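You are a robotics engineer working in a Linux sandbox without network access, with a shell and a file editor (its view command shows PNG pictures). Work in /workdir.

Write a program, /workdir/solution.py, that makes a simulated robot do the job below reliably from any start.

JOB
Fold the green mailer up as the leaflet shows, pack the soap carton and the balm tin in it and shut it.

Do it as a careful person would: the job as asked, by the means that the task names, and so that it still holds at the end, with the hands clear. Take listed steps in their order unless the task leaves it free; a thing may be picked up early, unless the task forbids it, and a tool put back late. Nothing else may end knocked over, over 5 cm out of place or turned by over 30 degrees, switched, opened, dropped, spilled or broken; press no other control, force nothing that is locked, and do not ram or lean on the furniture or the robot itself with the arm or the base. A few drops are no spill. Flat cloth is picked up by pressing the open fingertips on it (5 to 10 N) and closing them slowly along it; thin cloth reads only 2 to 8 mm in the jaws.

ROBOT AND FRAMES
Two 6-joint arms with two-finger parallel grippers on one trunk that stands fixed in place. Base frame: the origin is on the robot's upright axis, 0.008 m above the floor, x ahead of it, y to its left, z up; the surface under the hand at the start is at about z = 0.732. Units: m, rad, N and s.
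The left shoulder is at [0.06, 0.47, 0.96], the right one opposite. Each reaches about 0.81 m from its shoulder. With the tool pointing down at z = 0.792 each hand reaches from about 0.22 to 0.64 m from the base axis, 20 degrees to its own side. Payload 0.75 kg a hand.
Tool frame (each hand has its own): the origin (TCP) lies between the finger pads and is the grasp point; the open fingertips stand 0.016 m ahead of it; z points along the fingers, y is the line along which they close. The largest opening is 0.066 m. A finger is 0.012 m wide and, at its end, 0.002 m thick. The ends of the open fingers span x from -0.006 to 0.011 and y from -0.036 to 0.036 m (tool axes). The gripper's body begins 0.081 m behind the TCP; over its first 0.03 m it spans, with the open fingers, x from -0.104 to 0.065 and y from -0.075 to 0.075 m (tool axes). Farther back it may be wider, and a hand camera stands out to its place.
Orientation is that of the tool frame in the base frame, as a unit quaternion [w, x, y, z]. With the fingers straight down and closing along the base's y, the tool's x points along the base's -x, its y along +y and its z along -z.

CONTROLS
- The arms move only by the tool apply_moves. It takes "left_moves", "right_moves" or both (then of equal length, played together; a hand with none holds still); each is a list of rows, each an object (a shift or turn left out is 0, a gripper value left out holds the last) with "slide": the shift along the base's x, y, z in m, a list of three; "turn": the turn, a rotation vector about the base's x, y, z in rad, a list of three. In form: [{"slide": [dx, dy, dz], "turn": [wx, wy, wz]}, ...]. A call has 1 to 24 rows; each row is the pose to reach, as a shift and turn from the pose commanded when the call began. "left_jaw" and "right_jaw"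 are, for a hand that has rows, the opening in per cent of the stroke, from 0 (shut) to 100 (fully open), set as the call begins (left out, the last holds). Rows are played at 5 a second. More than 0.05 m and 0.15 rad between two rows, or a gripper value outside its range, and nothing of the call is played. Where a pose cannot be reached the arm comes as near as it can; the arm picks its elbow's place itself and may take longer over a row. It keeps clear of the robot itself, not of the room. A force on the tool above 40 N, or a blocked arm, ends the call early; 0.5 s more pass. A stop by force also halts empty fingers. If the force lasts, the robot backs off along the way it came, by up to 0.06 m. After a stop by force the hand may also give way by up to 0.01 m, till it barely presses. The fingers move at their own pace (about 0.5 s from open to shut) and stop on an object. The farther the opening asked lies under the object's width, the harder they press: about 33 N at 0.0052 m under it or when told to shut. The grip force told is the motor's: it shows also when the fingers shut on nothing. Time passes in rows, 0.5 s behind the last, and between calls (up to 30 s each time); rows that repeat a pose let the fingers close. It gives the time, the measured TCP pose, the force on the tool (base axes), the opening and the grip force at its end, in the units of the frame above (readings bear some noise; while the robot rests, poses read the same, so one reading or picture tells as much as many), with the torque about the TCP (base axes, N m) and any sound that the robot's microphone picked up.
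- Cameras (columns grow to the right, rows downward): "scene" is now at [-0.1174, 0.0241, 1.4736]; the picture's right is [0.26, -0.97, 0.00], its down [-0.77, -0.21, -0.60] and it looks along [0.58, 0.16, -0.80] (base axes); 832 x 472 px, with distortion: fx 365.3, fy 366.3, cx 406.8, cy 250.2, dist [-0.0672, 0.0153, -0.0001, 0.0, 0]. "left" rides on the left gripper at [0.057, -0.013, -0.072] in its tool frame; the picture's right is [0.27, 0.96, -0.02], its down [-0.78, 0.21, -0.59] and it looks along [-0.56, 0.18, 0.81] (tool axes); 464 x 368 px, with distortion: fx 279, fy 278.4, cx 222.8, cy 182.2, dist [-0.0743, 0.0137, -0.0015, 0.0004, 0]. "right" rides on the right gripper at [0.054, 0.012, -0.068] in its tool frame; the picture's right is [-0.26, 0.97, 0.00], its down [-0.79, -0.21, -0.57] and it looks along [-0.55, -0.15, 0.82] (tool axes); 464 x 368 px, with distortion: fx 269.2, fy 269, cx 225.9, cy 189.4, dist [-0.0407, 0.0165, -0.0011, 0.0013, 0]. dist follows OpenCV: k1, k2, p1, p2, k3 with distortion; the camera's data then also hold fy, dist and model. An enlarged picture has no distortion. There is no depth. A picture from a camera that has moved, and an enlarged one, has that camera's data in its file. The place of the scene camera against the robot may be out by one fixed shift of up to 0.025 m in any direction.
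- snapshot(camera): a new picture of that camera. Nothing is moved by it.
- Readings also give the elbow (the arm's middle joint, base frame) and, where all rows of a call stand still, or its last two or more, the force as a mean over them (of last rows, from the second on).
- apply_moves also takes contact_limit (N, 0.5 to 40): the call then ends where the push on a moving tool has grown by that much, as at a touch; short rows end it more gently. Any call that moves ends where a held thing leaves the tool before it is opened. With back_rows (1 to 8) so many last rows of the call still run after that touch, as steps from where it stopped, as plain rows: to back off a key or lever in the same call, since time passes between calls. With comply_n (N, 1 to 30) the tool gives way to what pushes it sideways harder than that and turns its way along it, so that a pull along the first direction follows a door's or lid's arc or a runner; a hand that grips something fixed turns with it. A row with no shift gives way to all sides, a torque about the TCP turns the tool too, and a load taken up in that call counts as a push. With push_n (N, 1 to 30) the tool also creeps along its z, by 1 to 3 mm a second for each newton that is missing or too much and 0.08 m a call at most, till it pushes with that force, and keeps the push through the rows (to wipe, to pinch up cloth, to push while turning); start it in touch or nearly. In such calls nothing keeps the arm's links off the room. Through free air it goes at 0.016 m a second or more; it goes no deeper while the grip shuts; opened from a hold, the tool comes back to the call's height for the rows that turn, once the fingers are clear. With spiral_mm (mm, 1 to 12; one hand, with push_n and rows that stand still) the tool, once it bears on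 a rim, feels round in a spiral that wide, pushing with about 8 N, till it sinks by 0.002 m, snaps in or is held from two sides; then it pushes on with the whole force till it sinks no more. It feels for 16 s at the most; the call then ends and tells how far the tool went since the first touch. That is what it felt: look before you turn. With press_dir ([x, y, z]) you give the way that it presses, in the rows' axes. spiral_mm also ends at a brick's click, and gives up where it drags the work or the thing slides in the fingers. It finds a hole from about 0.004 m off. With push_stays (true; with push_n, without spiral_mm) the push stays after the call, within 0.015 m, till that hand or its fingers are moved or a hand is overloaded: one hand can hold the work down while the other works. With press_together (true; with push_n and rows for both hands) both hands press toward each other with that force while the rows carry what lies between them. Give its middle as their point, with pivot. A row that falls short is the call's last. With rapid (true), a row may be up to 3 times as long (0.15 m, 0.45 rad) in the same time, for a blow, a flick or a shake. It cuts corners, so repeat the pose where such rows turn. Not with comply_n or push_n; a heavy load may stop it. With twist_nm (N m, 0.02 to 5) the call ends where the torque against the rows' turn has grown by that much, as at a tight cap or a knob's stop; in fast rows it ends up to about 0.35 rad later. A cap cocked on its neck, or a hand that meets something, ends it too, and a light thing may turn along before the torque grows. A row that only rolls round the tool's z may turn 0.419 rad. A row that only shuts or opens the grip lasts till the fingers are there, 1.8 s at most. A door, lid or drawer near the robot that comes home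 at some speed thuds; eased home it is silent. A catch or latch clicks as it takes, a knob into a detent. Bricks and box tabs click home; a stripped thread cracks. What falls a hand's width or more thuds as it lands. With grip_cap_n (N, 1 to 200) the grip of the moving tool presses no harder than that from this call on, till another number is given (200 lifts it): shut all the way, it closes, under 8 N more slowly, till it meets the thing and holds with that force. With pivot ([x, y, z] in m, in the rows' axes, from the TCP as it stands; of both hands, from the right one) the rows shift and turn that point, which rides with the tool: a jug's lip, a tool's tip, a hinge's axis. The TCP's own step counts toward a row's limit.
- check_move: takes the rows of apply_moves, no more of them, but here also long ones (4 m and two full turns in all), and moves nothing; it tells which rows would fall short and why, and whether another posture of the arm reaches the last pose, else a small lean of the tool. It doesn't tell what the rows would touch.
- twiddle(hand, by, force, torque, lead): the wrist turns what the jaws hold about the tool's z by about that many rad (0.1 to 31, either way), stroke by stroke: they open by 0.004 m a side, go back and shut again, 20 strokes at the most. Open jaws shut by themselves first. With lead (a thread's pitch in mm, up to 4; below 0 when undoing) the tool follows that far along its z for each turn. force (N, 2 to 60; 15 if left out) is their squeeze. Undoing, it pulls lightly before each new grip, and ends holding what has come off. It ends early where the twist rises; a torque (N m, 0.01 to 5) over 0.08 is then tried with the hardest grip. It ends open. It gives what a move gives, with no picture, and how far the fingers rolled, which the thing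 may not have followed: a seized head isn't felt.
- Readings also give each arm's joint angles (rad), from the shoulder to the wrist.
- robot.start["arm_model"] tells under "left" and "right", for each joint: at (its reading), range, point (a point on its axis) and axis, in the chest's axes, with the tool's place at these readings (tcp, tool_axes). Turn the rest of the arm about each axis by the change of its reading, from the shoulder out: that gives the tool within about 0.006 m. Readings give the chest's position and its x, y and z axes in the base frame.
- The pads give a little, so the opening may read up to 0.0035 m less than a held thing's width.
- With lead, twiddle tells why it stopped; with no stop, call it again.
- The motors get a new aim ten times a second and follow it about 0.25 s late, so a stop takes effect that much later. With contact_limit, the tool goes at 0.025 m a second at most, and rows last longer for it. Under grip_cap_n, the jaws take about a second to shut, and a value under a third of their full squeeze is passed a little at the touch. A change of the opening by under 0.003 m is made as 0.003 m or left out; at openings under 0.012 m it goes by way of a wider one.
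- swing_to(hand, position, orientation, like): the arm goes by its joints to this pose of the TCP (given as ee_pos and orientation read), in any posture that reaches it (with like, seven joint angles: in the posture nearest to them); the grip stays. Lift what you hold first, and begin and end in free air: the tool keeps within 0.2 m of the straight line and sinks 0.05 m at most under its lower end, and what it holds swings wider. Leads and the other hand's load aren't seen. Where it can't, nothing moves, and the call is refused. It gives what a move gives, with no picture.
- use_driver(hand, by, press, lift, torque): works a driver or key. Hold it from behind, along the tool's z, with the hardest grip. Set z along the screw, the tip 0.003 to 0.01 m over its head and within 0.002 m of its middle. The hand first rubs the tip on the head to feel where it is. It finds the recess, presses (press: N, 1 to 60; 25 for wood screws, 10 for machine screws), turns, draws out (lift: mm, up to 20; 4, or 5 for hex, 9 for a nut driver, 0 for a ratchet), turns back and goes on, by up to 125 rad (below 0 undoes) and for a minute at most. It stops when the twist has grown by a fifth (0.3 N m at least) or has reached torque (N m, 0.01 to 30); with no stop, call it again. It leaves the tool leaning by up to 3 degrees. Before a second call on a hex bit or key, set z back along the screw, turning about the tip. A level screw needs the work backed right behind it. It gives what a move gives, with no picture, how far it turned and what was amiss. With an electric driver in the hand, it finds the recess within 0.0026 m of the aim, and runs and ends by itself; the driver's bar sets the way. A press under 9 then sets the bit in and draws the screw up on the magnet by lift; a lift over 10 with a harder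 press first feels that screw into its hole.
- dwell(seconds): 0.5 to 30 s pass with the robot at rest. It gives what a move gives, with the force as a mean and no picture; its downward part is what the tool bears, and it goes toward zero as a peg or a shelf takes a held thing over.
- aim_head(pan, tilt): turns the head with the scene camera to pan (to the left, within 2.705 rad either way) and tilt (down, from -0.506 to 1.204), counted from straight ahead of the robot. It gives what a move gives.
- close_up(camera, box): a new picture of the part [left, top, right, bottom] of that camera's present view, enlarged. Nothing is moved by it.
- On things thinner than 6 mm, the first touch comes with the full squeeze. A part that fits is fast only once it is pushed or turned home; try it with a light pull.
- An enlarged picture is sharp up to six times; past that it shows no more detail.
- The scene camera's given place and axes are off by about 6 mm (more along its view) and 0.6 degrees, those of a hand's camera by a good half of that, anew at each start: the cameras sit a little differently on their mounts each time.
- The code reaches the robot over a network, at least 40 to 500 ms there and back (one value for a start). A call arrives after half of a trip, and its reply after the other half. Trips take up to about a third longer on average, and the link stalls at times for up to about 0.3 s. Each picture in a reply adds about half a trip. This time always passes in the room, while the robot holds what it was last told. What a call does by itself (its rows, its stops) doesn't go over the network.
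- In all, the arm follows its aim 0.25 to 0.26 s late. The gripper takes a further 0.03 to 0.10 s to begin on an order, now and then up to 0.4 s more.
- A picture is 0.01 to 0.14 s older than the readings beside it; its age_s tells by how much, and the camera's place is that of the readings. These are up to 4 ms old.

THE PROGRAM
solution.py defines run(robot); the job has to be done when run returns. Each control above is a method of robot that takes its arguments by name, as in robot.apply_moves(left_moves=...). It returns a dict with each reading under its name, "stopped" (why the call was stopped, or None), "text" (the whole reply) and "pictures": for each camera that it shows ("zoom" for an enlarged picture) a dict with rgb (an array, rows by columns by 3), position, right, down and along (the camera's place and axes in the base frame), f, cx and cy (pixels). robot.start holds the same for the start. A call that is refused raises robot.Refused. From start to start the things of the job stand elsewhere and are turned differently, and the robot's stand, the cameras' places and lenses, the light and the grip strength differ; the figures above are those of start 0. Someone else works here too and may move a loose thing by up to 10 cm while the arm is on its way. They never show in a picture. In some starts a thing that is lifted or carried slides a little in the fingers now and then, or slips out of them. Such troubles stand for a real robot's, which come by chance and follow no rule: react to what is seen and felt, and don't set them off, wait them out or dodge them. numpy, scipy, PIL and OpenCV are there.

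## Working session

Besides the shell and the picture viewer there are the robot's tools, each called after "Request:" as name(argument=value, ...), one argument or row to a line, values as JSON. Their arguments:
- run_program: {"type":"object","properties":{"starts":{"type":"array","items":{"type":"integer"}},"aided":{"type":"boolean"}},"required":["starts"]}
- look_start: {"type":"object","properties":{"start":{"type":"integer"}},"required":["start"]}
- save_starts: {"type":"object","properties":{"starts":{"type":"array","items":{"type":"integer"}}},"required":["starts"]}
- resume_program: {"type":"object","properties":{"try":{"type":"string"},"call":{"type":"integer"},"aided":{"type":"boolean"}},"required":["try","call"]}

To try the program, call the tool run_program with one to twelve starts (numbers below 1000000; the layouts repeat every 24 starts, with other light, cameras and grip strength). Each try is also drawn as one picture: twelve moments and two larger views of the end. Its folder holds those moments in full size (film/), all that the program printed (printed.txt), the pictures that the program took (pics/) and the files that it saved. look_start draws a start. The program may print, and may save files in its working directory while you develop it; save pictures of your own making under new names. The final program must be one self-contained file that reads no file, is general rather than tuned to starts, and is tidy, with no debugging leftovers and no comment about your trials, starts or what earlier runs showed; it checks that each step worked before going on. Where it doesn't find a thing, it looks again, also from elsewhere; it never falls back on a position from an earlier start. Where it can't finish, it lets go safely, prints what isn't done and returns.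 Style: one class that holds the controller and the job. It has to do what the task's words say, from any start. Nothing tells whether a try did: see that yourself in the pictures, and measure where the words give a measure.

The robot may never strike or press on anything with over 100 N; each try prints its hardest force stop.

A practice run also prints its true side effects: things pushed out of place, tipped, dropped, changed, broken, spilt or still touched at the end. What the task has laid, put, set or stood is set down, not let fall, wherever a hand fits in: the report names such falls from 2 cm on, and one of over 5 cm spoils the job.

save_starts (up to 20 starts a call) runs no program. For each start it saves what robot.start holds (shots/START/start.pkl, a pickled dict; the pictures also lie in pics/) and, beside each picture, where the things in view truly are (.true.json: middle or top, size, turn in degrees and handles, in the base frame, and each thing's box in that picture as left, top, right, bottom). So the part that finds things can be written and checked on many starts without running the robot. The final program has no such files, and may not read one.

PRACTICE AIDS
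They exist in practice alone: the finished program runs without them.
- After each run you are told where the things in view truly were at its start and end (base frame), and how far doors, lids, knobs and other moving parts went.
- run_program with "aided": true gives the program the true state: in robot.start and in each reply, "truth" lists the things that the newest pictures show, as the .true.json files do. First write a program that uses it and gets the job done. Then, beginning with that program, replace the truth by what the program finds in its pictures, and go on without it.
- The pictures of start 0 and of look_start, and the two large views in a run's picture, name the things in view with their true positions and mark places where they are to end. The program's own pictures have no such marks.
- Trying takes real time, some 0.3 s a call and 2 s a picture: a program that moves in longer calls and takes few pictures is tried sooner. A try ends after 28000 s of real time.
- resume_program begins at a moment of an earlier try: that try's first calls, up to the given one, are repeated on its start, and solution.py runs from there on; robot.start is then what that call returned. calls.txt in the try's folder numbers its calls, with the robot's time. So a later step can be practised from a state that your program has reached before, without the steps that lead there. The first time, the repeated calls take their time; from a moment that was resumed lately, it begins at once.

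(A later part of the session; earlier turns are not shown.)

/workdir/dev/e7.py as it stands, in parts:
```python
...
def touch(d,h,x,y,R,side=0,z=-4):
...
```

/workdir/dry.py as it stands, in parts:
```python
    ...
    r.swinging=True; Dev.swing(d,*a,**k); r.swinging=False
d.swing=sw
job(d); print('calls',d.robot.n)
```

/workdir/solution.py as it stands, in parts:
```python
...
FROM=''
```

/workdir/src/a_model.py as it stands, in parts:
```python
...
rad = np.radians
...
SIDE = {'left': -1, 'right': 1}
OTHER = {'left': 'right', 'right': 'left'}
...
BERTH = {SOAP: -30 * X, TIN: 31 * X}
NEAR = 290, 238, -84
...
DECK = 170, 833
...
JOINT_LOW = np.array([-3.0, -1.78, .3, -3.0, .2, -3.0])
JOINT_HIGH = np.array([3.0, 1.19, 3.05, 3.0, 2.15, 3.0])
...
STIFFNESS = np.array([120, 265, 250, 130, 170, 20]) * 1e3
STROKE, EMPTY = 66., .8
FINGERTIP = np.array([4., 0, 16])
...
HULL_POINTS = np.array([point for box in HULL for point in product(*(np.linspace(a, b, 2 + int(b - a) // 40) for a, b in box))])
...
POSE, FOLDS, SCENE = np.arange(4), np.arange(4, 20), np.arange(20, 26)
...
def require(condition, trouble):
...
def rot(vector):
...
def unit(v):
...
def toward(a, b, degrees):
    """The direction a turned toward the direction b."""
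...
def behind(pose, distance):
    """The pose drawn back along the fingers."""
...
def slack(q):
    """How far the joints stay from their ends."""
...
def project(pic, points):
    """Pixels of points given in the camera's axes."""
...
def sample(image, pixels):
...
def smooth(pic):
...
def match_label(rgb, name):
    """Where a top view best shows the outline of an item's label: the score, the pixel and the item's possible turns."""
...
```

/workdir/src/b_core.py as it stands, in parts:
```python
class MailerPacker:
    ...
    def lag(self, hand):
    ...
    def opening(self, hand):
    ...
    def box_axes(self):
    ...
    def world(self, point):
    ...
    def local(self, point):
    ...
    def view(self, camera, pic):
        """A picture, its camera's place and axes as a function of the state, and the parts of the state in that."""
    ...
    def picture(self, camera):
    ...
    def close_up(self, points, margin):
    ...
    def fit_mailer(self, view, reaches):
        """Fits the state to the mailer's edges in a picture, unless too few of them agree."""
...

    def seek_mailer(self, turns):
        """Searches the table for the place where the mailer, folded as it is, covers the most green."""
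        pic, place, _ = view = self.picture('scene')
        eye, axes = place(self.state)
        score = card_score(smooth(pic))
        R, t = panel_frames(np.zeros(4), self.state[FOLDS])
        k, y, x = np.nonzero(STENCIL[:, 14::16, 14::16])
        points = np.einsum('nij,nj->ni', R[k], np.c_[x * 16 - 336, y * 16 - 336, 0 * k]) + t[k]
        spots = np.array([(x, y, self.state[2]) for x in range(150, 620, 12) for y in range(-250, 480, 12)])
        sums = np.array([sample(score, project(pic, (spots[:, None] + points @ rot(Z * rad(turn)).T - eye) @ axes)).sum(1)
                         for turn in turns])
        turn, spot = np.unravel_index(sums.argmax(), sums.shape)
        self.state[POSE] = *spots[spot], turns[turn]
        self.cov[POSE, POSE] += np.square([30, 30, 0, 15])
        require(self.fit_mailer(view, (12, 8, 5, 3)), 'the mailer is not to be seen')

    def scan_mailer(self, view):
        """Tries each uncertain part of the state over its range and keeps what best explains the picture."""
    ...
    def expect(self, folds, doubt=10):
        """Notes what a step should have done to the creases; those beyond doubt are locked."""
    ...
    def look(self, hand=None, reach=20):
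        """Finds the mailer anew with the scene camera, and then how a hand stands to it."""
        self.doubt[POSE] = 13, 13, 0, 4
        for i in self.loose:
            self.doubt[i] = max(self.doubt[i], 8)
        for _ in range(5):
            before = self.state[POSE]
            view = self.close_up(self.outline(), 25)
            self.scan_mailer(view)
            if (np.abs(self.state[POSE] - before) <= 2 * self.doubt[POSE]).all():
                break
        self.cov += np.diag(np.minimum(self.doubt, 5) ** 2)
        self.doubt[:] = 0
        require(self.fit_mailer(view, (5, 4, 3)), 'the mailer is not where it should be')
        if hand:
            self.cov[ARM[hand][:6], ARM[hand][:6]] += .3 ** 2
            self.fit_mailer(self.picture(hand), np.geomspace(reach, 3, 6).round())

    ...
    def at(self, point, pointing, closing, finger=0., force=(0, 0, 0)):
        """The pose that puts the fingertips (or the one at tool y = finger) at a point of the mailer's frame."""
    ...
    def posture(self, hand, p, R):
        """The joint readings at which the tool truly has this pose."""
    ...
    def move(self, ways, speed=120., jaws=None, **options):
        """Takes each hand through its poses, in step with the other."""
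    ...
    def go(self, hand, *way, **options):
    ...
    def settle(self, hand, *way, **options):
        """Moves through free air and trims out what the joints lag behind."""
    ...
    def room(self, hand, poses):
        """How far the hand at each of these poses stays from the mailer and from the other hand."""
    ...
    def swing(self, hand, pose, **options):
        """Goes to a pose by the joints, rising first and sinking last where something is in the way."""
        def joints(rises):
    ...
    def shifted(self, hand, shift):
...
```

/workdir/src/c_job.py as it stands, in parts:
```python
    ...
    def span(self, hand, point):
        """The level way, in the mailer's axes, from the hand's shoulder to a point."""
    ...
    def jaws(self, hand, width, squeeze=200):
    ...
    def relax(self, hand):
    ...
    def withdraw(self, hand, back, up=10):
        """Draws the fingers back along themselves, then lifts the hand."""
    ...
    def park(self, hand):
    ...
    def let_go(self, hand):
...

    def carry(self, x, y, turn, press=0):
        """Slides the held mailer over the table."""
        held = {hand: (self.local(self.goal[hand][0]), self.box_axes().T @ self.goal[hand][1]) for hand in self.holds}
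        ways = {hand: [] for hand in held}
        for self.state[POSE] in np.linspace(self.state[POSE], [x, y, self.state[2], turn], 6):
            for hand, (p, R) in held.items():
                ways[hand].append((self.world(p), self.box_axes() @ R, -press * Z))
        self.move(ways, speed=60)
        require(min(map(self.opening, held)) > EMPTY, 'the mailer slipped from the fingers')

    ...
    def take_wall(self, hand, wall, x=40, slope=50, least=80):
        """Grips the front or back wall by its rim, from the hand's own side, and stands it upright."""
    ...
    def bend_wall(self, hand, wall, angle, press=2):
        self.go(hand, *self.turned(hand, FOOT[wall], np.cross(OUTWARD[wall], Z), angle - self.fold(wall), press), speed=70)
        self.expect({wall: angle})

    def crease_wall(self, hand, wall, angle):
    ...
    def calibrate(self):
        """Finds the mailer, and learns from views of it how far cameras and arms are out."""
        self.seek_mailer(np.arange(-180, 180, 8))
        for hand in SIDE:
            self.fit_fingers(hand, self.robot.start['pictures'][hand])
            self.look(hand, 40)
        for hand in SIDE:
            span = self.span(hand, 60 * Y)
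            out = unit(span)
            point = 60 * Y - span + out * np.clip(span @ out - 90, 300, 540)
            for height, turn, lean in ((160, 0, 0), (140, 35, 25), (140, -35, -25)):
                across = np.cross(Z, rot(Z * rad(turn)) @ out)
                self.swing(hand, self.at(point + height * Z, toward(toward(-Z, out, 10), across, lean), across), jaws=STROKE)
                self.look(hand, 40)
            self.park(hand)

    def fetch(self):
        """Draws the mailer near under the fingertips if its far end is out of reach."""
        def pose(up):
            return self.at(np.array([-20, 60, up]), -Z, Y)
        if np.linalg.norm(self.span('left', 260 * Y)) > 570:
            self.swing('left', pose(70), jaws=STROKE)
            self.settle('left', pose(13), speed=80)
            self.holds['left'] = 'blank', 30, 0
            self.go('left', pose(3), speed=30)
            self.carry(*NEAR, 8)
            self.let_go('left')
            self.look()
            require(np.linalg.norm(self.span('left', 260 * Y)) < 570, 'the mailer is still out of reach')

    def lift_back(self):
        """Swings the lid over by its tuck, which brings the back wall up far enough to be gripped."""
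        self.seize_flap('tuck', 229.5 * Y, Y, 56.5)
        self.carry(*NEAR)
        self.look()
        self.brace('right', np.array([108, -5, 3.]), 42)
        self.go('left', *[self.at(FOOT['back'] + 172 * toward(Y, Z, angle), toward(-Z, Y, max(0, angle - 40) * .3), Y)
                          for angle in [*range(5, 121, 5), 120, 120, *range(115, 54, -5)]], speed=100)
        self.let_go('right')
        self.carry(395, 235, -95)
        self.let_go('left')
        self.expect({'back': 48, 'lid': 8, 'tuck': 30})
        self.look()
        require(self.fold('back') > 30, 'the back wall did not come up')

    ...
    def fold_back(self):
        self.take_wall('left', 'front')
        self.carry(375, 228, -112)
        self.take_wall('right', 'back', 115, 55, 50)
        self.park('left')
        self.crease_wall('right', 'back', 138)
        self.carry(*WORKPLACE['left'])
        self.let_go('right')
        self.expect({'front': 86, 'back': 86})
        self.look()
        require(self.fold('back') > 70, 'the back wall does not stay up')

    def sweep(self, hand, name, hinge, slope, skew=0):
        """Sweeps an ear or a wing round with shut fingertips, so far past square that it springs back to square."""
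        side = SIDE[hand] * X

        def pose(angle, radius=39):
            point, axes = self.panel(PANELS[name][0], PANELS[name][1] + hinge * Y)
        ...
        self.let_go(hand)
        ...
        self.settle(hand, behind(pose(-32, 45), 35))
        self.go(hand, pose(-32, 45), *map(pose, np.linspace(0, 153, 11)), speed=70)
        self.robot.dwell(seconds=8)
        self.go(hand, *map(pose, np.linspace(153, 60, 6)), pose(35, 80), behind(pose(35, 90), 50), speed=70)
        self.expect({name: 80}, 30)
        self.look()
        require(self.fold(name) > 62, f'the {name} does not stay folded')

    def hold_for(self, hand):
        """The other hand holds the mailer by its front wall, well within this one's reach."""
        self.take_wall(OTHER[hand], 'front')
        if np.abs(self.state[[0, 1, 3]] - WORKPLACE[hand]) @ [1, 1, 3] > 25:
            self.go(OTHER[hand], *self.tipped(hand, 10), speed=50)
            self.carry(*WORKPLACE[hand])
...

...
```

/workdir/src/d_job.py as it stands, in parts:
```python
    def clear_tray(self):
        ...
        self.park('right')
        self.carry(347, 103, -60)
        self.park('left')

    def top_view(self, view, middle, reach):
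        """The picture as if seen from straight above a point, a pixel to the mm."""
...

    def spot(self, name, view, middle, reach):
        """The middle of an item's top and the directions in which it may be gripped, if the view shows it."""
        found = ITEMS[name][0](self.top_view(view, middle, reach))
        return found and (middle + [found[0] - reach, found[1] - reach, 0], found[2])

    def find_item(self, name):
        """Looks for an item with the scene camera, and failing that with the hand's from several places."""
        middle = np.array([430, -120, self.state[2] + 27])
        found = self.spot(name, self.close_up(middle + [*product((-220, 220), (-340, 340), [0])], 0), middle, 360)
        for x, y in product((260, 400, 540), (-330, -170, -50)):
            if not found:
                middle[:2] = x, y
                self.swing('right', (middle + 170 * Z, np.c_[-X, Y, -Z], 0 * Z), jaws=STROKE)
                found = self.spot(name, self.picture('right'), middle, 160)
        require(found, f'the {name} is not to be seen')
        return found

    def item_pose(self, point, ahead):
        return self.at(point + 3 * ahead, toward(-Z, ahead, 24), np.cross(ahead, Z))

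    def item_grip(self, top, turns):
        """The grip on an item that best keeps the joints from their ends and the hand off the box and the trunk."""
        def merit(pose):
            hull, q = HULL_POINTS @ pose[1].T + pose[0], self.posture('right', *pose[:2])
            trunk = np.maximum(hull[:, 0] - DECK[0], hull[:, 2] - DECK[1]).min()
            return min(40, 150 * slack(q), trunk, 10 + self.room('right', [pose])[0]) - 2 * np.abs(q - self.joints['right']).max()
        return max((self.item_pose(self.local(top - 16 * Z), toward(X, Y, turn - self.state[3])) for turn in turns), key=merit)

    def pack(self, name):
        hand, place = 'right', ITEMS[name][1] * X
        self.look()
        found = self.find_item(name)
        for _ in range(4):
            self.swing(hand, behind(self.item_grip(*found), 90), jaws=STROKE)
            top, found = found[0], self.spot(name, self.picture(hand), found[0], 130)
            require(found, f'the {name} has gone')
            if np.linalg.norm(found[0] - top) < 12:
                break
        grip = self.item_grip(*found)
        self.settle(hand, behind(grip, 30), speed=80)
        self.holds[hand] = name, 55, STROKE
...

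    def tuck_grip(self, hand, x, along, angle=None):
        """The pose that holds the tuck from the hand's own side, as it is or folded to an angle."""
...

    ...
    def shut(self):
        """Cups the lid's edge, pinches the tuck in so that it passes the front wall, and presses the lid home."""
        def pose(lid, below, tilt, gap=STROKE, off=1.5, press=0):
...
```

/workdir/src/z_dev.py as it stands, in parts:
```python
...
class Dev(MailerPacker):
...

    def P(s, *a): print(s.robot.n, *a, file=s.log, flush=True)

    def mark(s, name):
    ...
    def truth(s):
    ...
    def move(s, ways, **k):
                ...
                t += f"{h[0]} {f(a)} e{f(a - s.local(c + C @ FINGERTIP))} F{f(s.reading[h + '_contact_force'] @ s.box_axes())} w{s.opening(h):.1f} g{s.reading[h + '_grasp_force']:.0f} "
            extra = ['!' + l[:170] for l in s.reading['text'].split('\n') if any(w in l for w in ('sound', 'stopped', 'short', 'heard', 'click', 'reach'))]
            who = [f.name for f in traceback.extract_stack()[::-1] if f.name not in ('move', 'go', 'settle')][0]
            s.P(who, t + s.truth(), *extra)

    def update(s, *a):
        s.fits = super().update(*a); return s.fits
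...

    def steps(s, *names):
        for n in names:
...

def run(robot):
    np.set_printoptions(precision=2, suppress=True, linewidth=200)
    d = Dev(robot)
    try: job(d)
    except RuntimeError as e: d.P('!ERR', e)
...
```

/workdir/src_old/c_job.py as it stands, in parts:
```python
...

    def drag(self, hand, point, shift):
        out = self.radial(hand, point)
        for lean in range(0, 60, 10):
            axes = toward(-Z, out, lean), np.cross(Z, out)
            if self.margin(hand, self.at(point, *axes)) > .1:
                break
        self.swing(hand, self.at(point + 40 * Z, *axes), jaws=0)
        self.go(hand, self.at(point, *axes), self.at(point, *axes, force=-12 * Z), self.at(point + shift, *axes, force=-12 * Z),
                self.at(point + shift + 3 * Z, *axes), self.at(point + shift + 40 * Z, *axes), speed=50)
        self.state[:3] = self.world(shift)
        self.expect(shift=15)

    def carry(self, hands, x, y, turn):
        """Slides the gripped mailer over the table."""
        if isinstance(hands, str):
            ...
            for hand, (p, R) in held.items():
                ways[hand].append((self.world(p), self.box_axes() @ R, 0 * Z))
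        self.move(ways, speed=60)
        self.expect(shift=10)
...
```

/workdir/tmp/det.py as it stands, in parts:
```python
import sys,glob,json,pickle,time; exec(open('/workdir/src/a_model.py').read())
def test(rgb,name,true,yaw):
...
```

```bash
cd /workdir && python3 - <<'EOF'
s=open('src/d_job.py').read()
a=s.index("    def top_view"); b=s.index("    def tuck_grip")
s=s[:a]+'''    def spot(self, name, view, middle, reach):
        """How surely a view shows an item about a point at its height, where its top is, and its turns."""
        pic, (eye, axes) = view[0], view[1](self.state)
        y, x = np.mgrid[-reach:reach + 1, -reach:reach + 1]
        score, (u, v), turns = match_label(sample(smooth(pic), project(pic, (middle + np.dstack([x, y, 0 * x]) - eye) @ axes)), name)
        return score, middle + [u - reach, v - reach, 0], turns

    def find_item(self, name):
        """Looks for an item with the scene camera, and failing that with the hand's from several places."""
        middle = np.array([430, -120, self.state[2] + 27])
        score, top, turns = self.spot(name, self.close_up(middle + [*product((-220, 220), (-340, 340), [0])], 0), middle, 360)
        for place in sorted(product((230, 360, 480), (-360, -220, -80), middle[2:]), key=lambda place: np.linalg.norm(place - top)):
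            if score < .45:
                self.swing('right', (place + 200 * Z, DOWNWARD, 0 * Z), jaws=STROKE)
                score, top, turns = self.spot(name, self.picture('right'), place + 70 * X, 170)
        require(score >= .45, f'the {name} is not to be seen')
        return top, turns

    def item_pose(self, point, ahead):
        return self.at(point + 3 * ahead, toward(-Z, ahead, 24), np.cross(ahead, Z))

    def item_grip(self, top, turns):
        """The grip on an item that best keeps the joints from their ends and the hand off the box and the trunk."""
        def merit(pose):
            hull, q = HULL_POINTS @ pose[1].T + pose[0], self.posture('right', *pose[:2])
            trunk = np.maximum(hull[:, 0] - DECK[0], hull[:, 2] - DECK[1]).min()
            return min(40, 150 * slack(q), trunk, 10 + self.room('right', [pose])[0]) - 2 * np.abs(q - self.joints['right']).max()
        return max((self.item_pose(self.local(top - 16 * Z), toward(X, Y, turn - self.state[3])) for turn in turns), key=merit)

    def inspect(self, name, top, grip):
        """Looks at an item with the hand's camera, from behind a grip on it."""
        self.swing('right', (grip[0] + grip[1] @ [20, 0, -95], *grip[1:]), jaws=STROKE)
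        score, top, turns = self.spot(name, self.picture('right'), top, 130)
        require(score > .4, f'the {name} is not where it should be')
        return top, turns

    def is_packed(self, top):
        return (np.abs(self.local(top)[:2]) < [75, 45]).all()

    def pack(self, name):
        hand = 'right'
        self.look()
        top, turns = self.find_item(name)
        for _ in range(5):
            if self.is_packed(top):
                return self.park(hand)
            grip = self.item_grip(top, turns)
            if slack(self.posture(hand, *grip[:2])) < 0:
                self.touch(hand, self.local(top))
                self.go(hand, (self.shifted(hand, -45 * unit(self.span(hand, self.local(top))))[0], *self.goal[hand][1:]), speed=40)
                self.park(hand)
                top, turns = self.find_item(name)
                continue
            aim, (top, turns) = top, self.inspect(name, top, grip)
            if np.linalg.norm(top - aim) < 15:
                self.put_in(name, self.item_grip(top, turns))
                top, turns = self.inspect(name, self.world(BERTH[name] + 22 * Z), self.item_pose(BERTH[name] + 5 * Z, Y))
        raise RuntimeError(f'the {name} is not in the box')

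    def put_in(self, name, grip):
        hand = 'right'
        self.settle(hand, behind(grip, 30), speed=80)
        self.holds[hand] = name, 55, STROKE
        self.go(hand, grip, speed=50)
        require(self.lag(hand) < 10, f'the fingers stand on the {name}')
        self.jaws(hand, 0)
        width = self.opening(hand)
        require(36 < width < 58, f'the fingers missed the {name}')
        try:
            self.go(hand, self.shifted(hand, 12 * Z), self.shifted(hand, 80 * Z), speed=70)
            self.swing(hand, self.item_pose(BERTH[name] - 8 * Y + 90 * Z, Y))
            self.settle(hand, self.item_pose(BERTH[name] + 40 * Z, Y), speed=60)
            require(self.opening(hand) > width - 8, f'the {name} slipped from the fingers')
            self.go(hand, self.item_pose(BERTH[name] + 5 * Z, Y), speed=40)
            require(self.lag(hand) < 14, f'the {name} is caught on the box')
        except (RuntimeError, self.robot.Refused):
            if self.opening(hand) > 15:
                self.withdraw(hand, 0, 70)
                self.swing(hand, behind(grip, 40))
                self.go(hand, grip, speed=40)
            raise
        self.holds[hand] = name, 55, width + 7
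        self.let_go(hand)

'''+s[b:]
s+='''
    def recover(self):
        """Frees the hands, takes them out of the way and finds the mailer anew."""
        for hand in SIDE:
            self.relax(hand)
            self.holds.setdefault(hand, ('nothing', 10, 0))
        for hand in reversed(list(self.holds)):
            self.let_go(hand)
        for hand in SIDE:
            self.park(hand)
        try:
            self.look()
        except RuntimeError:
            self.seek_mailer(64)

    def attempt(self, step, *args):
        """Does a step, beginning it afresh when something goes wrong; tells whether it got done."""
        for tries_left in range(4, -1, -1):
            try:
                if tries_left < 4:
                    self.recover()
                if tries_left:
                    step(*args)
                    return True
            except (RuntimeError, self.robot.Refused) as trouble:
                print('Trouble:', trouble)
        return False

    def steps(self):
        return [('find the mailer', self.calibrate),
                ('draw the mailer near', self.fetch),
                ('lift the back wall', self.lift_back),
                ('stand the front wall up', self.fold_front),
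                ('stand the back wall up', self.fold_back),
                *[(f'fold the {hand} {wall} ear', self.fold_ear, hand, wall) for hand in SIDE for wall in ('back', 'front')],
                ('lock the right side', self.fold_right_side),
                ('lock the left side', self.fold_left_side),
                ('turn the box for packing', self.clear_tray),
                *[(f'pack the {name}', self.pack, name) for name in BERTH],
                ('fold the tuck', self.fold_tuck),
                *[(f'fold the {hand} wing', self.fold_wing, hand) for hand in SIDE],
                ('shut the lid', self.shut)]

    def work(self):
        steps = self.steps()
        while steps and self.attempt(*steps[0][1:]):
            del steps[0]
        print('Not done: ' + ', '.join(step[0] for step in steps) if steps else 'The mailer is folded, packed and shut.')
'''
open('src/d_job.py','w').write(s)

s=open('src/a_model.py').read()
s=s.replace("STROKE, EMPTY =","DOWNWARD = np.c_[-X, Y, -Z]\nSTROKE, EMPTY =")
open('src/a_model.py','w').write(s)

s=open('src/b_core.py').read()
s=s.replace("def seek_mailer(self, turns):","def seek_mailer(self, spread):").replace("        spots = np.array([(x, y","        turns = self.state[3] + np.arange(-spread, spread + 1, 8)\n        spots = np.array([(x, y")
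s=s.replace("        require(self.fit_mailer(view, (12, 8, 5, 3)), 'the mailer is not to be seen')\n","        self.fit_mailer(view, (12, 8, 5, 3))\n        self.look()\n")
s=s.replace("""        self.doubt[POSE] = 13, 13, 0, 4
""","""        expected = self.state
        self.doubt[POSE] = 13, 13, 0, 4
""").replace("""        self.doubt[:] = 0
        require(self.fit_mailer(view, (5, 4, 3)), 'the mailer is not where it should be')
""","""        if not self.fit_mailer(view, (5, 4, 3)):
            self.state = expected
            raise RuntimeError('the mailer is not where it should be')
        self.doubt[:] = 0
""")
open('src/b_core.py','w').write(s)

s=open('src/c_job.py').read()
s=s.replace("np.c_[-X, Y, -Z]","DOWNWARD").replace("self.seek_mailer(np.arange(-180, 180, 8))","self.seek_mailer(176)")
a=s.index('    def fetch'); b=s.index('    def lift_back')
s=s[:a]+'''    def fetch(self):
        """Draws the mailer under the fingertips till its far end is in reach; drawn off its middle, it turns too."""
        middle = 50 * Y
        for _ in range(4):
            if np.linalg.norm(self.span('left', 260 * Y)) < 565:
                return
            way = self.local([*NEAR[:2], self.state[2]] + rot(Z * rad(NEAR[2])) @ middle) - middle
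            lever = np.clip(rad(NEAR[2] - self.state[3]) * 150 ** 2 / np.linalg.norm(way), -95, 95)
            self.touch('left', middle + lever * np.cross(unit(way), Z) + 3 * Z)
            self.carry(*NEAR, 8)
            self.park('left')
            self.seek_mailer(48)
        raise RuntimeError('the mailer is still out of reach')

'''+s[b:]
s=s.replace('''    def carry(self''','''    def touch(self, hand, point):
        """Presses the fingertips on a point, so that what lies there slides with them."""
        out = unit(self.span(hand, point))
        axes = toward(-Z, out, 25), np.cross(Z, out)
        self.swing(hand, self.at(point + 70 * Z, *axes), jaws=12)
        self.settle(hand, self.at(point + 10 * Z, *axes), speed=80)
        self.holds[hand] = 'touch', 30, 0
        self.go(hand, self.at(point, *axes, force=-8 * Z), speed=30)

    def carry(self''')
s=s.replace("""        self.carry(375, 228, -112)
        self.take_wall('right', 'back', 115, 55, 50)
        self.park('left')
""","""        self.carry(358, 225, -112)
        self.take_wall('right', 'back', 115, 55, 52)
        self.park('left')
        self.carry(378, 228, -110)
""")
s=s.replace("""        self.take_wall(OTHER[hand], 'front')
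""","""        self.take_wall(OTHER[hand], 'front')
        self.let_go(hand)
""")
s=s.replace("""        self.go(hand, pose(-32, 45), *map(pose, np.linspace(0, 153, 11)), speed=70)
""","""        self.expect({name: 80}, 30)
        self.go(hand, pose(-32, 45), *map(pose, np.linspace(0, 153, 11)), speed=70)
""").replace("""speed=70)
        self.expect({name: 80}, 30)
        self.look()""","""speed=70)
        self.look()""")
open('src/c_job.py','w').write(s)

s=open('src/z_dev.py').read()
a=s.index("    def steps(s"); b=s.index("def run(robot)")
s=s[:a]+'''    def attempt(s, step, *a):
        ok = super().attempt(step, *a)
        if ok: s.mark('_'.join([step.__name__, *a]).replace(' ', '_'))
        return ok

    def steps(s):
        L = super().steps(); names = ['_'.join([t[1].__name__, *t[2:]]).replace(' ', '_') for t in L]
        return L[names.index(FROM) + 1 if FROM else 0:]

    def order(s, hand, p, R, force):
        r = super().order(hand, p, R, force); q = s.joints[hand]
        m = np.minimum(q - JOINT_LOW, JOINT_HIGH - q)
        if m.min() < s.tight[0]: s.tight = m.min(), f'{hand[0]}q{m.argmin()}'
        return r

    tight = 9, ''

    def spot(s, name, view, middle, reach):
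        score, top, turns = r = super().spot(name, view, middle, reach); t, m = s.robot.T.get(name), s.robot.T.get('green mailer')
        s.P('spot', name[:4], reach, '%.2f' % score, top[:2].round(), turns[0], 'local', s.local(top)[:2].round(), *([] if not t else ['true', (np.array(t['centre']) * 1000).round(), t['yaw'], t['tilt']]))
        return r


'''+s[b:]
s=s.replace("s.P(who, t + s.truth(), *extra)","s.P(who, t + s.truth(), *extra)\n            if s.tight[0] < .03: s.P('!tight', who, s.tight[1], round(s.tight[0], 2))\n            s.tight = 9, ''")
s=s.replace("    d = Dev(robot)\n","    d = Dev(robot); globals()['print'] = lambda *a: d.P('!', *a)\n").replace("def P(s, *a): print(s.robot.n, *a, file=s.log, flush=True)","def P(s, *a): s.log.write(' '.join(map(str, (s.robot.n, *a))) + '\\n'); s.log.flush()")
s=s.replace("if any(w in l for w in","if 'held thing left' not in l and any(w in l for w in")
open('src/z_dev.py','w').write(s)
s=open('dry.py').read()
s=s.replace("d.swing=sw\n","""d.swing=sw
seek=d.seek_mailer; d.seek_mailer=lambda a:seek(a) if a>100 else None
def spot(name,view,middle,reach):
    t=d.robot.T[name]; return 1,(middle if d.is_packed(middle) else np.r_[np.array(t['centre'][:2])*1000,middle[2]]),t['yaw']+np.arange(0,360,180 if 'soap' in name else 20)
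d.spot=spot
""")
open('dry.py','w').write(s)
EOF
echo "def job(d): d.work()" > jobs/a1.py; ./mk a1; for i in 1 5 7; do echo "-- $i"; python3 dry.py $i | grep -v '^$' | grep -v '^=' | grep -v -E 'lift_side left|tuck/hull[24]' | cut -c1-200 | head -6; grep '!' tmp/log.txt | head; done
```

```text
-- 1
 109 take right {'right wing/hull1': '1/15:10'} [ 40.  51.  67.  59.  56. -48.]
calls 368
278 !tight put_in rq1 0.02
279 !tight jaws rq1 0.02
280 !tight withdraw rq1 0.02
-- 5
 14 carry left {'q4': 0.11} [ -37.   25.  131.  102.    7. -117.]
 15 carry left {'q4': 0.14} [ -35.   24.  135.  118.    8. -133.]
 16 withdraw left {'q4': 0.19} [-37.   7. 139.  42.  11. -58.]
 17 park left {'q4': 0.19} [  2. -15. 121.  -0.  72.   2.]
 110 take right {'right wing/hull1': '1/15:10'} [ 40.  52.  67.  59.  56. -48.]
calls 368
15 !tight carry lq4 -0.09
16 !tight withdraw lq4 -0.08
17 !tight swing lq4 0.01
166 !tight lift_side lq5 0.01
278 !tight put_in rq1 0.01
279 !tight jaws rq1 0.01
280 !tight withdraw rq1 0.01
-- 7
 15 carry left {'q4': 0.11} [ -45.   23.  134. -113.    6.  126.]
 16 withdraw left {'q4': 0.2} [-43.   6. 139. -34.  11.  47.]
 17 park left {'q4': 0.2} [  2. -15. 121.   0.  72.   2.]
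 110 take right {'right wing/hull1': '1/15:10'} [ 40.  51.  67.  59.  56. -48.]
calls 369
15 !tight carry lq4 -0.11
16 !tight withdraw lq4 -0.1
17 !tight swing lq4 0.02
278 !tight put_in rq1 0.02
279 !tight jaws rq1 0.02
280 !tight withdraw rq1 0.02
```

```bash
cd /workdir && python3 - <<'EOF'
s=open('src/c_job.py').read()
a=s.index('    def touch'); b=s.index('    def carry')
s=s[:a]+'''    def drag(self, hand, point, shift):
        """Presses the fingertips on a point and slides what lies there, then takes the hand away."""
        def pose(point, press=0):
            span = self.span(hand, point)
            lean = np.interp(np.linalg.norm(span), (450, 650), (0, 30))
            return self.at(point, toward(-Z, unit(span), lean), np.cross(Z, span), force=-press * Z)
        self.swing(hand, pose(point + 70 * Z), jaws=12)
        self.settle(hand, pose(point + 10 * Z), speed=80)
        self.go(hand, pose(point, 8), speed=30)
        self.go(hand, pose(point + shift / 2, 8), pose(point + shift, 8), speed=60)
        self.withdraw(hand, 0, 60)
        self.park(hand)

'''+s[b:]
s=s.replace("def carry(self, x, y, turn, press=0)","def carry(self, x, y, turn)").replace("self.box_axes() @ R, -press * Z))\n        self.move(ways, speed=60)","self.box_axes() @ R, 0 * Z))\n        self.move(ways, speed=60)")
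a=s.index('    def fetch'); b=s.index('    def lift_back')
s=s[:a]+'''    def fetch(self):
        """Drags the mailer till its far end is in reach; dragged off its middle, it turns too."""
        def way(point):
            return self.local([*NEAR[:2], self.state[2]] + rot(Z * rad(NEAR[2])) @ point) - point
        middle = 50 * Y + 3 * Z
        for _ in range(4):
            if np.linalg.norm(self.span('left', 260 * Y)) < 565:
                return
            lever = np.clip(rad(NEAR[2] - self.state[3]) * 150 ** 2 / np.linalg.norm(way(middle)), -95, 95)
            point = middle + lever * np.cross(unit(way(middle)), Z)
            self.drag('left', point, way(point))
            self.state[3] = (self.state[3] + NEAR[2]) / 2
            self.seek_mailer(48)
        raise RuntimeError('the mailer is still out of reach')

'''+s[b:]
open('src/c_job.py','w').write(s)
s=open('src/d_job.py').read()
a=s.index("                self.touch("); b=s.index("                top, turns = self.find_item(name)\n                continue")
s=s[:a]+"                self.drag(hand, self.local(top), -50 * unit(self.span(hand, self.local(top))))\n"+s[b:]
s=s.replace("self.carry(347, 103, -60)","self.carry(330, 100, -46)")
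open('src/d_job.py','w').write(s)
s=open('dry.py').read()
s=s.replace("if a>100 else None","if a>100 else d.state.put([0,1,3],NEAR)")
open('dry.py','w').write(s)
EOF
cat > dr <<'EOF'
#!/bin/bash
cd /workdir; for i in "$@"; do python3 dry.py $i | grep -v '^$' | grep -v '^=' | grep -v -E 'lift_side left|tuck/hull[24]|wing/hull1' | cut -c1-200 | head -8; grep '!' tmp/log.txt | head; done
EOF
cat > rs <<'EOF'
#!/bin/bash
cd /workdir; n=$(ls runs | tail -1 | cut -c1-3); for d in runs/${1:-$n}_*; do echo "## $d $(grep '=====' $d/log.txt | tail -1)"; grep '!' $d/log.txt | sed -E 's/^([0-9]+) ([a-z_]*)[^!]*!/\1 \2 !/' | cut -c1-150 | head -${2:-14}; done
EOF
chmod +x dr rs; ./mk a1; ./dr 1 5 7
```

```text
 262 carry left {'deck': 1.0} [ -67.   32.  110.   28.   49. -132.]
 263 jaws left {'deck': 1.0} [ -67.   32.  110.   28.   49. -132.]
calls 368
 263 carry left {'deck': 1.0} [ -67.   33.  110.   28.   48. -132.]
 264 jaws left {'deck': 1.0} [ -67.   33.  110.   28.   48. -132.]
 265 withdraw left {'deck': 1.0} [ -72.   19.  104.   22.   66. -127.]
 278 put_in right {'deck': 1.0} [  71.   60.   54.  -16.   44. -144.]
 279 jaws right {'deck': 1.0} [  71.   60.   54.  -16.   44. -144.]
 280 withdraw right {'deck': 1.0} [  73.   43.   67.  -15.   47. -143.]
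calls 368
166 !tight lift_side lq5 0.01
 263 carry left {'deck': 1.0} [ -67.   32.  110.   28.   49. -132.]
 264 jaws left {'deck': 1.0} [ -67.   32.  110.   28.   49. -132.]
 265 withdraw left {'deck': 1.0} [ -72.   19.  104.   21.   67. -127.]
calls 370
```

```bash
cd /workdir && sed -i 's/self.carry(330, 100, -46)/self.carry(350, 100, -47)/' src/d_job.py && ./mk a1 && ./dr 5
```

```text
calls 368
166 !tight lift_side lq5 0.01
```

Request:
run_program(
  starts=[0,1,3,5],
  aided=true,
)

```text
start 0: the program ran to its end; ended at 446 s after 213 calls; force stops 0; side effects: none; picture: runs/078_start0/film.png
truly, at the start (base frame, m): green mailer middle [0.363, 0.258, 0.734], turned -64.0 degrees; soap carton middle [0.342, -0.065, 0.75], turned 96.0 degrees; green mailer inside top [0.367, 0.26, 0.735], turned -64.0 degrees; balm tin middle [0.441, -0.099, 0.749], turned 28.0 degrees; green mailer left back ear middle [0.392, 0.399, 0.734], turned to 0.0 degrees (shut 90.0, open 0.0); green mailer left lid wing middle [0.475, 0.428, 0.734], turned to 0.0 degrees (shut 90.0, open 0.0); green mailer left outer wall middle [0.309, 0.371, 0.734], turned to -0.0 degrees (shut 90.0, open 0.0); green mailer left wall top middle [0.294, 0.402, 0.734], turned to 0.0 degrees (shut 90.0, open 0.0); green mailer left inner wall middle [0.279, 0.433, 0.734], turned to 0.0 degrees (shut 90.0, open 0.0); green mailer back wall middle [0.443, 0.296, 0.734], turned to -0.0 degrees (shut 90.0, open 0.0); green mailer lid middle [0.521, 0.333, 0.734], turned to -0.0 degrees (shut 90.0, open 0.0); green mailer left front ear middle [0.235, 0.324, 0.734], turned to -0.0 degrees (shut 90.0, open 0.0); order board middle [0.377, -0.089, 0.736], turned -105.0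 degrees; green mailer tuck flap middle [0.595, 0.369, 0.734], turned to -0.0 degrees (shut 90.0, open 0.0); green mailer front wall middle [0.284, 0.22, 0.734], turned to 0.0 degrees (shut 90.0, open 0.0); green mailer right back ear middle [0.491, 0.192, 0.734], turned to 0.0 degrees (shut 90.0, open 0.0)
truly, at the end (base frame, m): green mailer middle [0.375, 0.187, 0.751], turned -91.0 degrees; soap carton middle [0.343, -0.067, 0.75], turned 94.0 degrees; green mailer inside top [0.38, 0.187, 0.751], turned -91.0 degrees; balm tin middle [0.441, -0.099, 0.749], turned 28.0 degrees; green mailer left inner wall middle [0.379, 0.381, 0.754], turned to 0.8 degrees (shut 90.0, open 0.0); green mailer left wall top middle [0.378, 0.347, 0.752], turned to 1.2 degrees (shut 90.0, open 0.0); green mailer left front ear middle [0.353, 0.277, 0.794], turned to 90.6 degrees (shut 90.0, open 0.0); green mailer left outer wall middle [0.378, 0.312, 0.752], turned to 1.0 degrees (shut 90.0, open 0.0); order board middle [0.377, -0.089, 0.736], turned -105.0 degrees; green mailer left back ear middle [0.433, 0.278, 0.773], turned to 84.6 degrees (shut 90.0, open 0.0); green mailer left lid wing middle [0.513, 0.29, 0.819], turned to 0.1 degrees (shut 90.0, open 0.0); green mailer right inner wall middle [0.374, -0.007, 0.756], turned to 1.8 degrees (shut 90.0, open 0.0); green mailer front wall middle [0.327, 0.188, 0.799], turned to 82.0 degrees (shut 90.0, open 0.0); green mailer right wall top middle [0.373, 0.027, 0.753], turned to 1.8 degrees (shut 90.0, open 0.0); green mailer right front ear middle [0.324, 0.073, 0.798], turned to -1.1 degrees (shut 90.0, open 0.0); green mailer lid middle [0.511, 0.185, 0.819], turned to -0.3 degrees (shut 90.0, open 0.0)
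truly, parts that move: green mailer left back ear turns from 90 (shut) to 0 (open) degrees: 0 at the start, -1.3 to 143.2 on the way, 84.6 at the end; green mailer left lid wing turns from 90 (shut) to 0 (open) degrees: 0 at the start, 0 to 0.1 on the way, 0.1 at the end; green mailer left outer wall turns from 90 (shut) to 0 (open) degrees: -0 at the start, -0.3 to 9 on the way, 1 at the end; green mailer left wall top turns from 90 (shut) to 0 (open) degrees: 0 at the start, -0.2 to 1.4 on the way, 1.2 at the end; green mailer left inner wall turns from 90 (shut) to 0 (open) degrees: 0 at the start, 0 to 0.8 on the way, 0.8 at the end; green mailer back wall turns from 90 (shut) to 0 (open) degrees: -0 at the start, -0 to 136.1 on the way, 64.2 at the end; green mailer lid turns from 90 (shut) to 0 (open) degrees: -0 at the start, -0.3 to 9.2 on the way, -0.3 at the end; green mailer left front ear turns from 90 (shut) to 0 (open) degrees: -0 at the start, -8.3 to 164.6 on the way, 90.6 at the end

start 1: the program ran to its end; ended at 1182 s after 501 calls; force stops 0; side effects: none; picture: runs/078_start1/film.png
truly, at the start (base frame, m): green mailer middle [0.377, 0.041, 0.738], turned -134.0 degrees; soap carton middle [0.357, -0.359, 0.754], turned -40.0 degrees; green mailer inside top [0.38, 0.038, 0.74], turned -134.0 degrees; balm tin middle [0.383, -0.293, 0.753], turned 168.0 degrees; order board middle [0.377, -0.323, 0.741], turned -40.0 degrees; green mailer front wall middle [0.314, 0.102, 0.738], turned to 0.0 degrees (shut 90.0, open 0.0); green mailer right outer wall middle [0.29, -0.049, 0.738], turned to -0.0 degrees (shut 90.0, open 0.0); green mailer right front ear middle [0.235, 0.019, 0.738], turned to -0.0 degrees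 (shut 90.0, open 0.0); green mailer back wall middle [0.441, -0.021, 0.738], turned to -0.0 degrees (shut 90.0, open 0.0); green mailer left front ear middle [0.395, 0.184, 0.738], turned to -0.0 degrees (shut 90.0, open 0.0); green mailer left outer wall middle [0.464, 0.131, 0.738], turned to -0.0 degrees (shut 90.0, open 0.0); green mailer right wall top middle [0.266, -0.074, 0.738], turned to 0.0 degrees (shut 90.0, open 0.0); green mailer right back ear middle [0.36, -0.102, 0.738], turned to 0.0 degrees (shut 90.0, open 0.0); green mailer left back ear middle [0.52, 0.063, 0.738], turned to 0.0 degrees (shut 90.0, open 0.0); green mailer left wall top middle [0.489, 0.156, 0.738], turned to 0.0 degrees (shut 90.0, open 0.0); green mailer right inner wall middle [0.242, -0.099, 0.738], turned to 0.0 degrees (shut 90.0, open 0.0)
truly, at the end (base frame, m): green mailer middle [0.325, 0.094, 0.738], turned -78.0 degrees; soap carton middle [0.312, 0.127, 0.75], turned -168.0 degrees; green mailer inside top [0.329, 0.095, 0.74], turned -78.0 degrees; balm tin middle [0.333, 0.07, 0.749], turned 62.0 degrees; order board middle [0.385, -0.317, 0.741], turned -41.0 degrees; green mailer right wall top middle [0.344, 0.006, 0.802], turned to 79.9 degrees (shut 90.0, open 0.0); green mailer right front ear middle [0.312, 0.0, 0.769], turned to 89.5 degrees (shut 90.0, open 0.0); green mailer right outer wall middle [0.344, 0.003, 0.77], turned to 89.6 degrees (shut 90.0, open 0.0); green mailer right inner wall middle [0.343, 0.01, 0.772], turned to 99.3 degrees (shut 90.0, open 0.0); green mailer right lid wing middle [0.343, 0.014, 0.776], turned to 89.1 degrees (shut 90.0, open 0.0); green mailer left wall top middle [0.306, 0.183, 0.802], turned to 81.9 degrees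 (shut 90.0, open 0.0); green mailer left outer wall middle [0.305, 0.186, 0.77], turned to 89.6 degrees (shut 90.0, open 0.0); green mailer left inner wall middle [0.306, 0.179, 0.771], turned to 97.3 degrees (shut 90.0, open 0.0); green mailer left lid wing middle [0.308, 0.175, 0.776], turned to 89.1 degrees (shut 90.0, open 0.0); green mailer left front ear middle [0.274, 0.176, 0.769], turned to 89.6 degrees (shut 90.0, open 0.0); green mailer lid middle [0.325, 0.095, 0.799], turned to 91.2 degrees (shut 90.0, open 0.0)
truly, parts that move: green mailer front wall turns from 90 (shut) to 0 (open) degrees: 0 at the start, 0 to 139.7 on the way, 89.2 at the end; green mailer right outer wall turns from 90 (shut) to 0 (open) degrees: -0 at the start, -0.1 to 90.4 on the way, 89.6 at the end; green mailer right front ear turns from 90 (shut) to 0 (open) degrees: -0 at the start, -6.8 to 147.9 on the way, 89.5 at the end; green mailer back wall turns from 90 (shut) to 0 (open) degrees: -0 at the start, -0 to 135.9 on the way, 91.2 at the end; green mailer left front ear turns from 90 (shut) to 0 (open) degrees: -0 at the start, -6.8 to 160.1 on the way, 89.6 at the end; green mailer left outer wall turns from 90 (shut) to 0 (open) degrees: -0 at the start, -0 to 90.3 on the way, 89.6 at the end; green mailer right wall top turns from 90 (shut) to 0 (open) degrees: 0 at the start, 0 to 91 on the way, 79.9 at the end; green mailer right back ear turns from 90 (shut) to 0 (open) degrees: 0 at the start, -3 to 146.8 on the way, 89.5 at the end

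start 3: the program ran to its end; ended at 1130 s after 446 calls; force stops 0; side effects: none; picture: runs/078_start3/film.png
truly, at the start (base frame, m): green mailer middle [0.297, 0.154, 0.738], turned -77.0 degrees; soap carton middle [0.519, -0.045, 0.753], turned -124.0 degrees; green mailer inside top [0.301, 0.155, 0.739], turned -77.0 degrees; balm tin middle [0.6, -0.1, 0.753], turned -105.0 degrees; green mailer left back ear middle [0.355, 0.286, 0.738], turned to 0.0 degrees (shut 90.0, open 0.0); green mailer left outer wall middle [0.268, 0.276, 0.738], turned to -0.0 degrees (shut 90.0, open 0.0); green mailer back wall middle [0.383, 0.175, 0.738], turned to -0.0 degrees (shut 90.0, open 0.0); green mailer left wall top middle [0.26, 0.31, 0.738], turned to 0.0 degrees (shut 90.0, open 0.0); green mailer left lid wing middle [0.443, 0.298, 0.738], turned to 0.0 degrees (shut 90.0, open 0.0); green mailer left inner wall middle [0.252, 0.343, 0.738], turned to 0.0 degrees (shut 90.0, open 0.0); green mailer lid middle [0.467, 0.195, 0.738], turned to -0.0 degrees (shut 90.0, open 0.0); green mailer front wall middle [0.212, 0.134, 0.738], turned to 0.0 degrees (shut 90.0, open 0.0); green mailer right back ear middle [0.408, 0.063, 0.738], turned to 0.0 degrees (shut 90.0, open 0.0); green mailer tuck flap middle [0.548, 0.214, 0.738], turned to -0.0 degrees (shut 90.0, open 0.0); green mailer right lid wing middle [0.492, 0.093, 0.738], turned to 0.0 degrees (shut 90.0, open 0.0); green mailer right outer wall middle [0.327, 0.033, 0.738], turned to -0.0 degrees (shut 90.0, open 0.0)
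truly, at the end (base frame, m): green mailer middle [0.351, 0.11, 0.738], turned -89.0 degrees; soap carton middle [0.352, 0.146, 0.749], turned 179.0 degrees; green mailer inside top [0.355, 0.111, 0.739], turned -89.0 degrees; balm tin middle [0.357, 0.078, 0.749], turned -116.0 degrees; green mailer left wall top middle [0.348, 0.201, 0.802], turned to 81.7 degrees (shut 90.0, open 0.0); green mailer right wall top middle [0.353, 0.02, 0.802], turned to 80.2 degrees (shut 90.0, open 0.0); green mailer left outer wall middle [0.348, 0.204, 0.77], turned to 89.6 degrees (shut 90.0, open 0.0); green mailer left front ear middle [0.316, 0.2, 0.769], turned to 89.5 degrees (shut 90.0, open 0.0); green mailer left inner wall middle [0.348, 0.197, 0.771], turned to 97.6 degrees (shut 90.0, open 0.0); green mailer left lid wing middle [0.349, 0.193, 0.775], turned to 89.1 degrees (shut 90.0, open 0.0); mailer leaflet middle [0.641, 0.393, 0.869], turned -61.0 degrees; green mailer right outer wall middle [0.353, 0.017, 0.77], turned to 89.6 degrees (shut 90.0, open 0.0); green mailer right front ear middle [0.321, 0.02, 0.769], turned to 89.5 degrees (shut 90.0, open 0.0); green mailer right inner wall middle [0.353, 0.024, 0.771], turned to 99.0 degrees (shut 90.0, open 0.0); green mailer right lid wing middle [0.353, 0.028, 0.775], turned to 89.1 degrees (shut 90.0, open 0.0); order board middle [0.55, -0.053, 0.74], turned -123.0 degrees
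truly, parts that move: green mailer left back ear turns from 90 (shut) to 0 (open) degrees: 0 at the start, -1.7 to 141.9 on the way, 89.5 at the end; green mailer left outer wall turns from 90 (shut) to 0 (open) degrees: -0 at the start, -0.3 to 90.4 on the way, 89.6 at the end; green mailer back wall turns from 90 (shut) to 0 (open) degrees: -0 at the start, -0 to 135.7 on the way, 91.2 at the end; green mailer left wall top turns from 90 (shut) to 0 (open) degrees: 0 at the start, 0 to 99.2 on the way, 81.7 at the end; green mailer left lid wing turns from 90 (shut) to 0 (open) degrees: 0 at the start, 0 to 145.9 on the way, 89.1 at the end; green mailer left inner wall turns from 90 (shut) to 0 (open) degrees: 0 at the start, 0 to 109.7 on the way, 97.6 at the end; green mailer lid turns from 90 (shut) to 0 (open) degrees: -0 at the start, -47.7 to 91.2 on the way, 91.2 at the end; green mailer front wall turns from 90 (shut) to 0 (open) degrees: 0 at the start, 0 to 139.4 on the way, 89.2 at the end

start 5: the program ran to its end; ended at 988 s after 453 calls; force stops 0; side effects: none; picture: runs/078_start5/film.png
truly, at the start (base frame, m): green mailer middle [0.331, -0.008, 0.732], turned -118.0 degrees; soap carton middle [0.214, -0.327, 0.748], turned -6.0 degrees; green mailer inside top [0.335, -0.009, 0.733], turned -118.0 degrees; balm tin middle [0.306, -0.348, 0.748], turned 36.0 degrees; green mailer front wall middle [0.254, 0.034, 0.732], turned to 0.0 degrees (shut 90.0, open 0.0); order board middle [0.271, -0.326, 0.734], turned -105.0 degrees; green mailer left front ear middle [0.309, 0.135, 0.732], turned to -0.0 degrees (shut 90.0, open 0.0); green mailer right front ear middle [0.201, -0.068, 0.732], turned to -0.0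 degrees (shut 90.0, open 0.0); green mailer left outer wall middle [0.39, 0.103, 0.732], turned to -0.0 degrees (shut 90.0, open 0.0); green mailer back wall middle [0.409, -0.049, 0.732], turned to -0.0 degrees (shut 90.0, open 0.0); green mailer right outer wall middle [0.272, -0.118, 0.732], turned to -0.0 degrees (shut 90.0, open 0.0); green mailer left wall top middle [0.406, 0.134, 0.732], turned to 0.0 degrees (shut 90.0, open 0.0); green mailer right wall top middle [0.256, -0.149, 0.732], turned to 0.0 degrees (shut 90.0, open 0.0); green mailer left back ear middle [0.462, 0.053, 0.732], turned to 0.0 degrees (shut 90.0, open 0.0); green mailer right lid wing middle [0.436, -0.183, 0.732], turned to 0.0 degrees (shut 90.0, open 0.0); green mailer right back ear middle [0.354, -0.15, 0.732], turned to 0.0 degrees (shut 90.0, open 0.0)
truly, at the end (base frame, m): green mailer middle [0.35, 0.094, 0.732], turned -47.0 degrees; soap carton middle [0.33, 0.115, 0.743], turned -137.0 degrees; green mailer inside top [0.353, 0.096, 0.733], turned -47.0 degrees; balm tin middle [0.307, -0.342, 0.748], turned 34.0 degrees; order board middle [0.274, -0.318, 0.734], turned -108.0 degrees; green mailer left lid wing middle [0.337, 0.225, 0.845], turned to 0.0 degrees (shut 90.0, open 0.0); green mailer tuck flap middle [0.422, 0.16, 0.923], turned to 32.3 degrees (shut 90.0, open 0.0); green mailer right front ear middle [0.388, 0.006, 0.762], turned to 89.5 degrees (shut 90.0, open 0.0); green mailer right wall top middle [0.411, 0.028, 0.796], turned to 80.7 degrees (shut 90.0, open 0.0); green mailer lid middle [0.408, 0.148, 0.845], turned to -23.3 degrees (shut 90.0, open 0.0); green mailer left back ear middle [0.312, 0.182, 0.762], turned to 89.5 degrees (shut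 90.0, open 0.0); green mailer left wall top middle [0.289, 0.16, 0.796], turned to 81.8 degrees (shut 90.0, open 0.0); green mailer right outer wall middle [0.413, 0.025, 0.764], turned to 89.6 degrees (shut 90.0, open 0.0); green mailer right inner wall middle [0.409, 0.03, 0.765], turned to 98.5 degrees (shut 90.0, open 0.0); green mailer left outer wall middle [0.286, 0.162, 0.764], turned to 89.6 degrees (shut 90.0, open 0.0); green mailer front wall middle [0.308, 0.055, 0.763], turned to 89.3 degrees (shut 90.0, open 0.0)
truly, parts that move: green mailer front wall turns from 90 (shut) to 0 (open) degrees: 0 at the start, 0 to 140.3 on the way, 89.3 at the end; green mailer left front ear turns from 90 (shut) to 0 (open) degrees: -0 at the start, -8.1 to 157.9 on the way, 89.5 at the end; green mailer right front ear turns from 90 (shut) to 0 (open) degrees: -0 at the start, -8.1 to 150.4 on the way, 89.5 at the end; green mailer left outer wall turns from 90 (shut) to 0 (open) degrees: -0 at the start, -0 to 90.3 on the way, 89.6 at the end; green mailer back wall turns from 90 (shut) to 0 (open) degrees: -0 at the start, -0 to 136 on the way, 89.3 at the end; green mailer right outer wall turns from 90 (shut) to 0 (open) degrees: -0 at the start, -0 to 90.4 on the way, 89.6 at the end; green mailer left wall top turns from 90 (shut) to 0 (open) degrees: 0 at the start, 0 to 99.3 on the way, 81.8 at the end; green mailer right wall top turns from 90 (shut) to 0 (open) degrees: 0 at the start, 0 to 93 on the way, 80.7 at the end
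```

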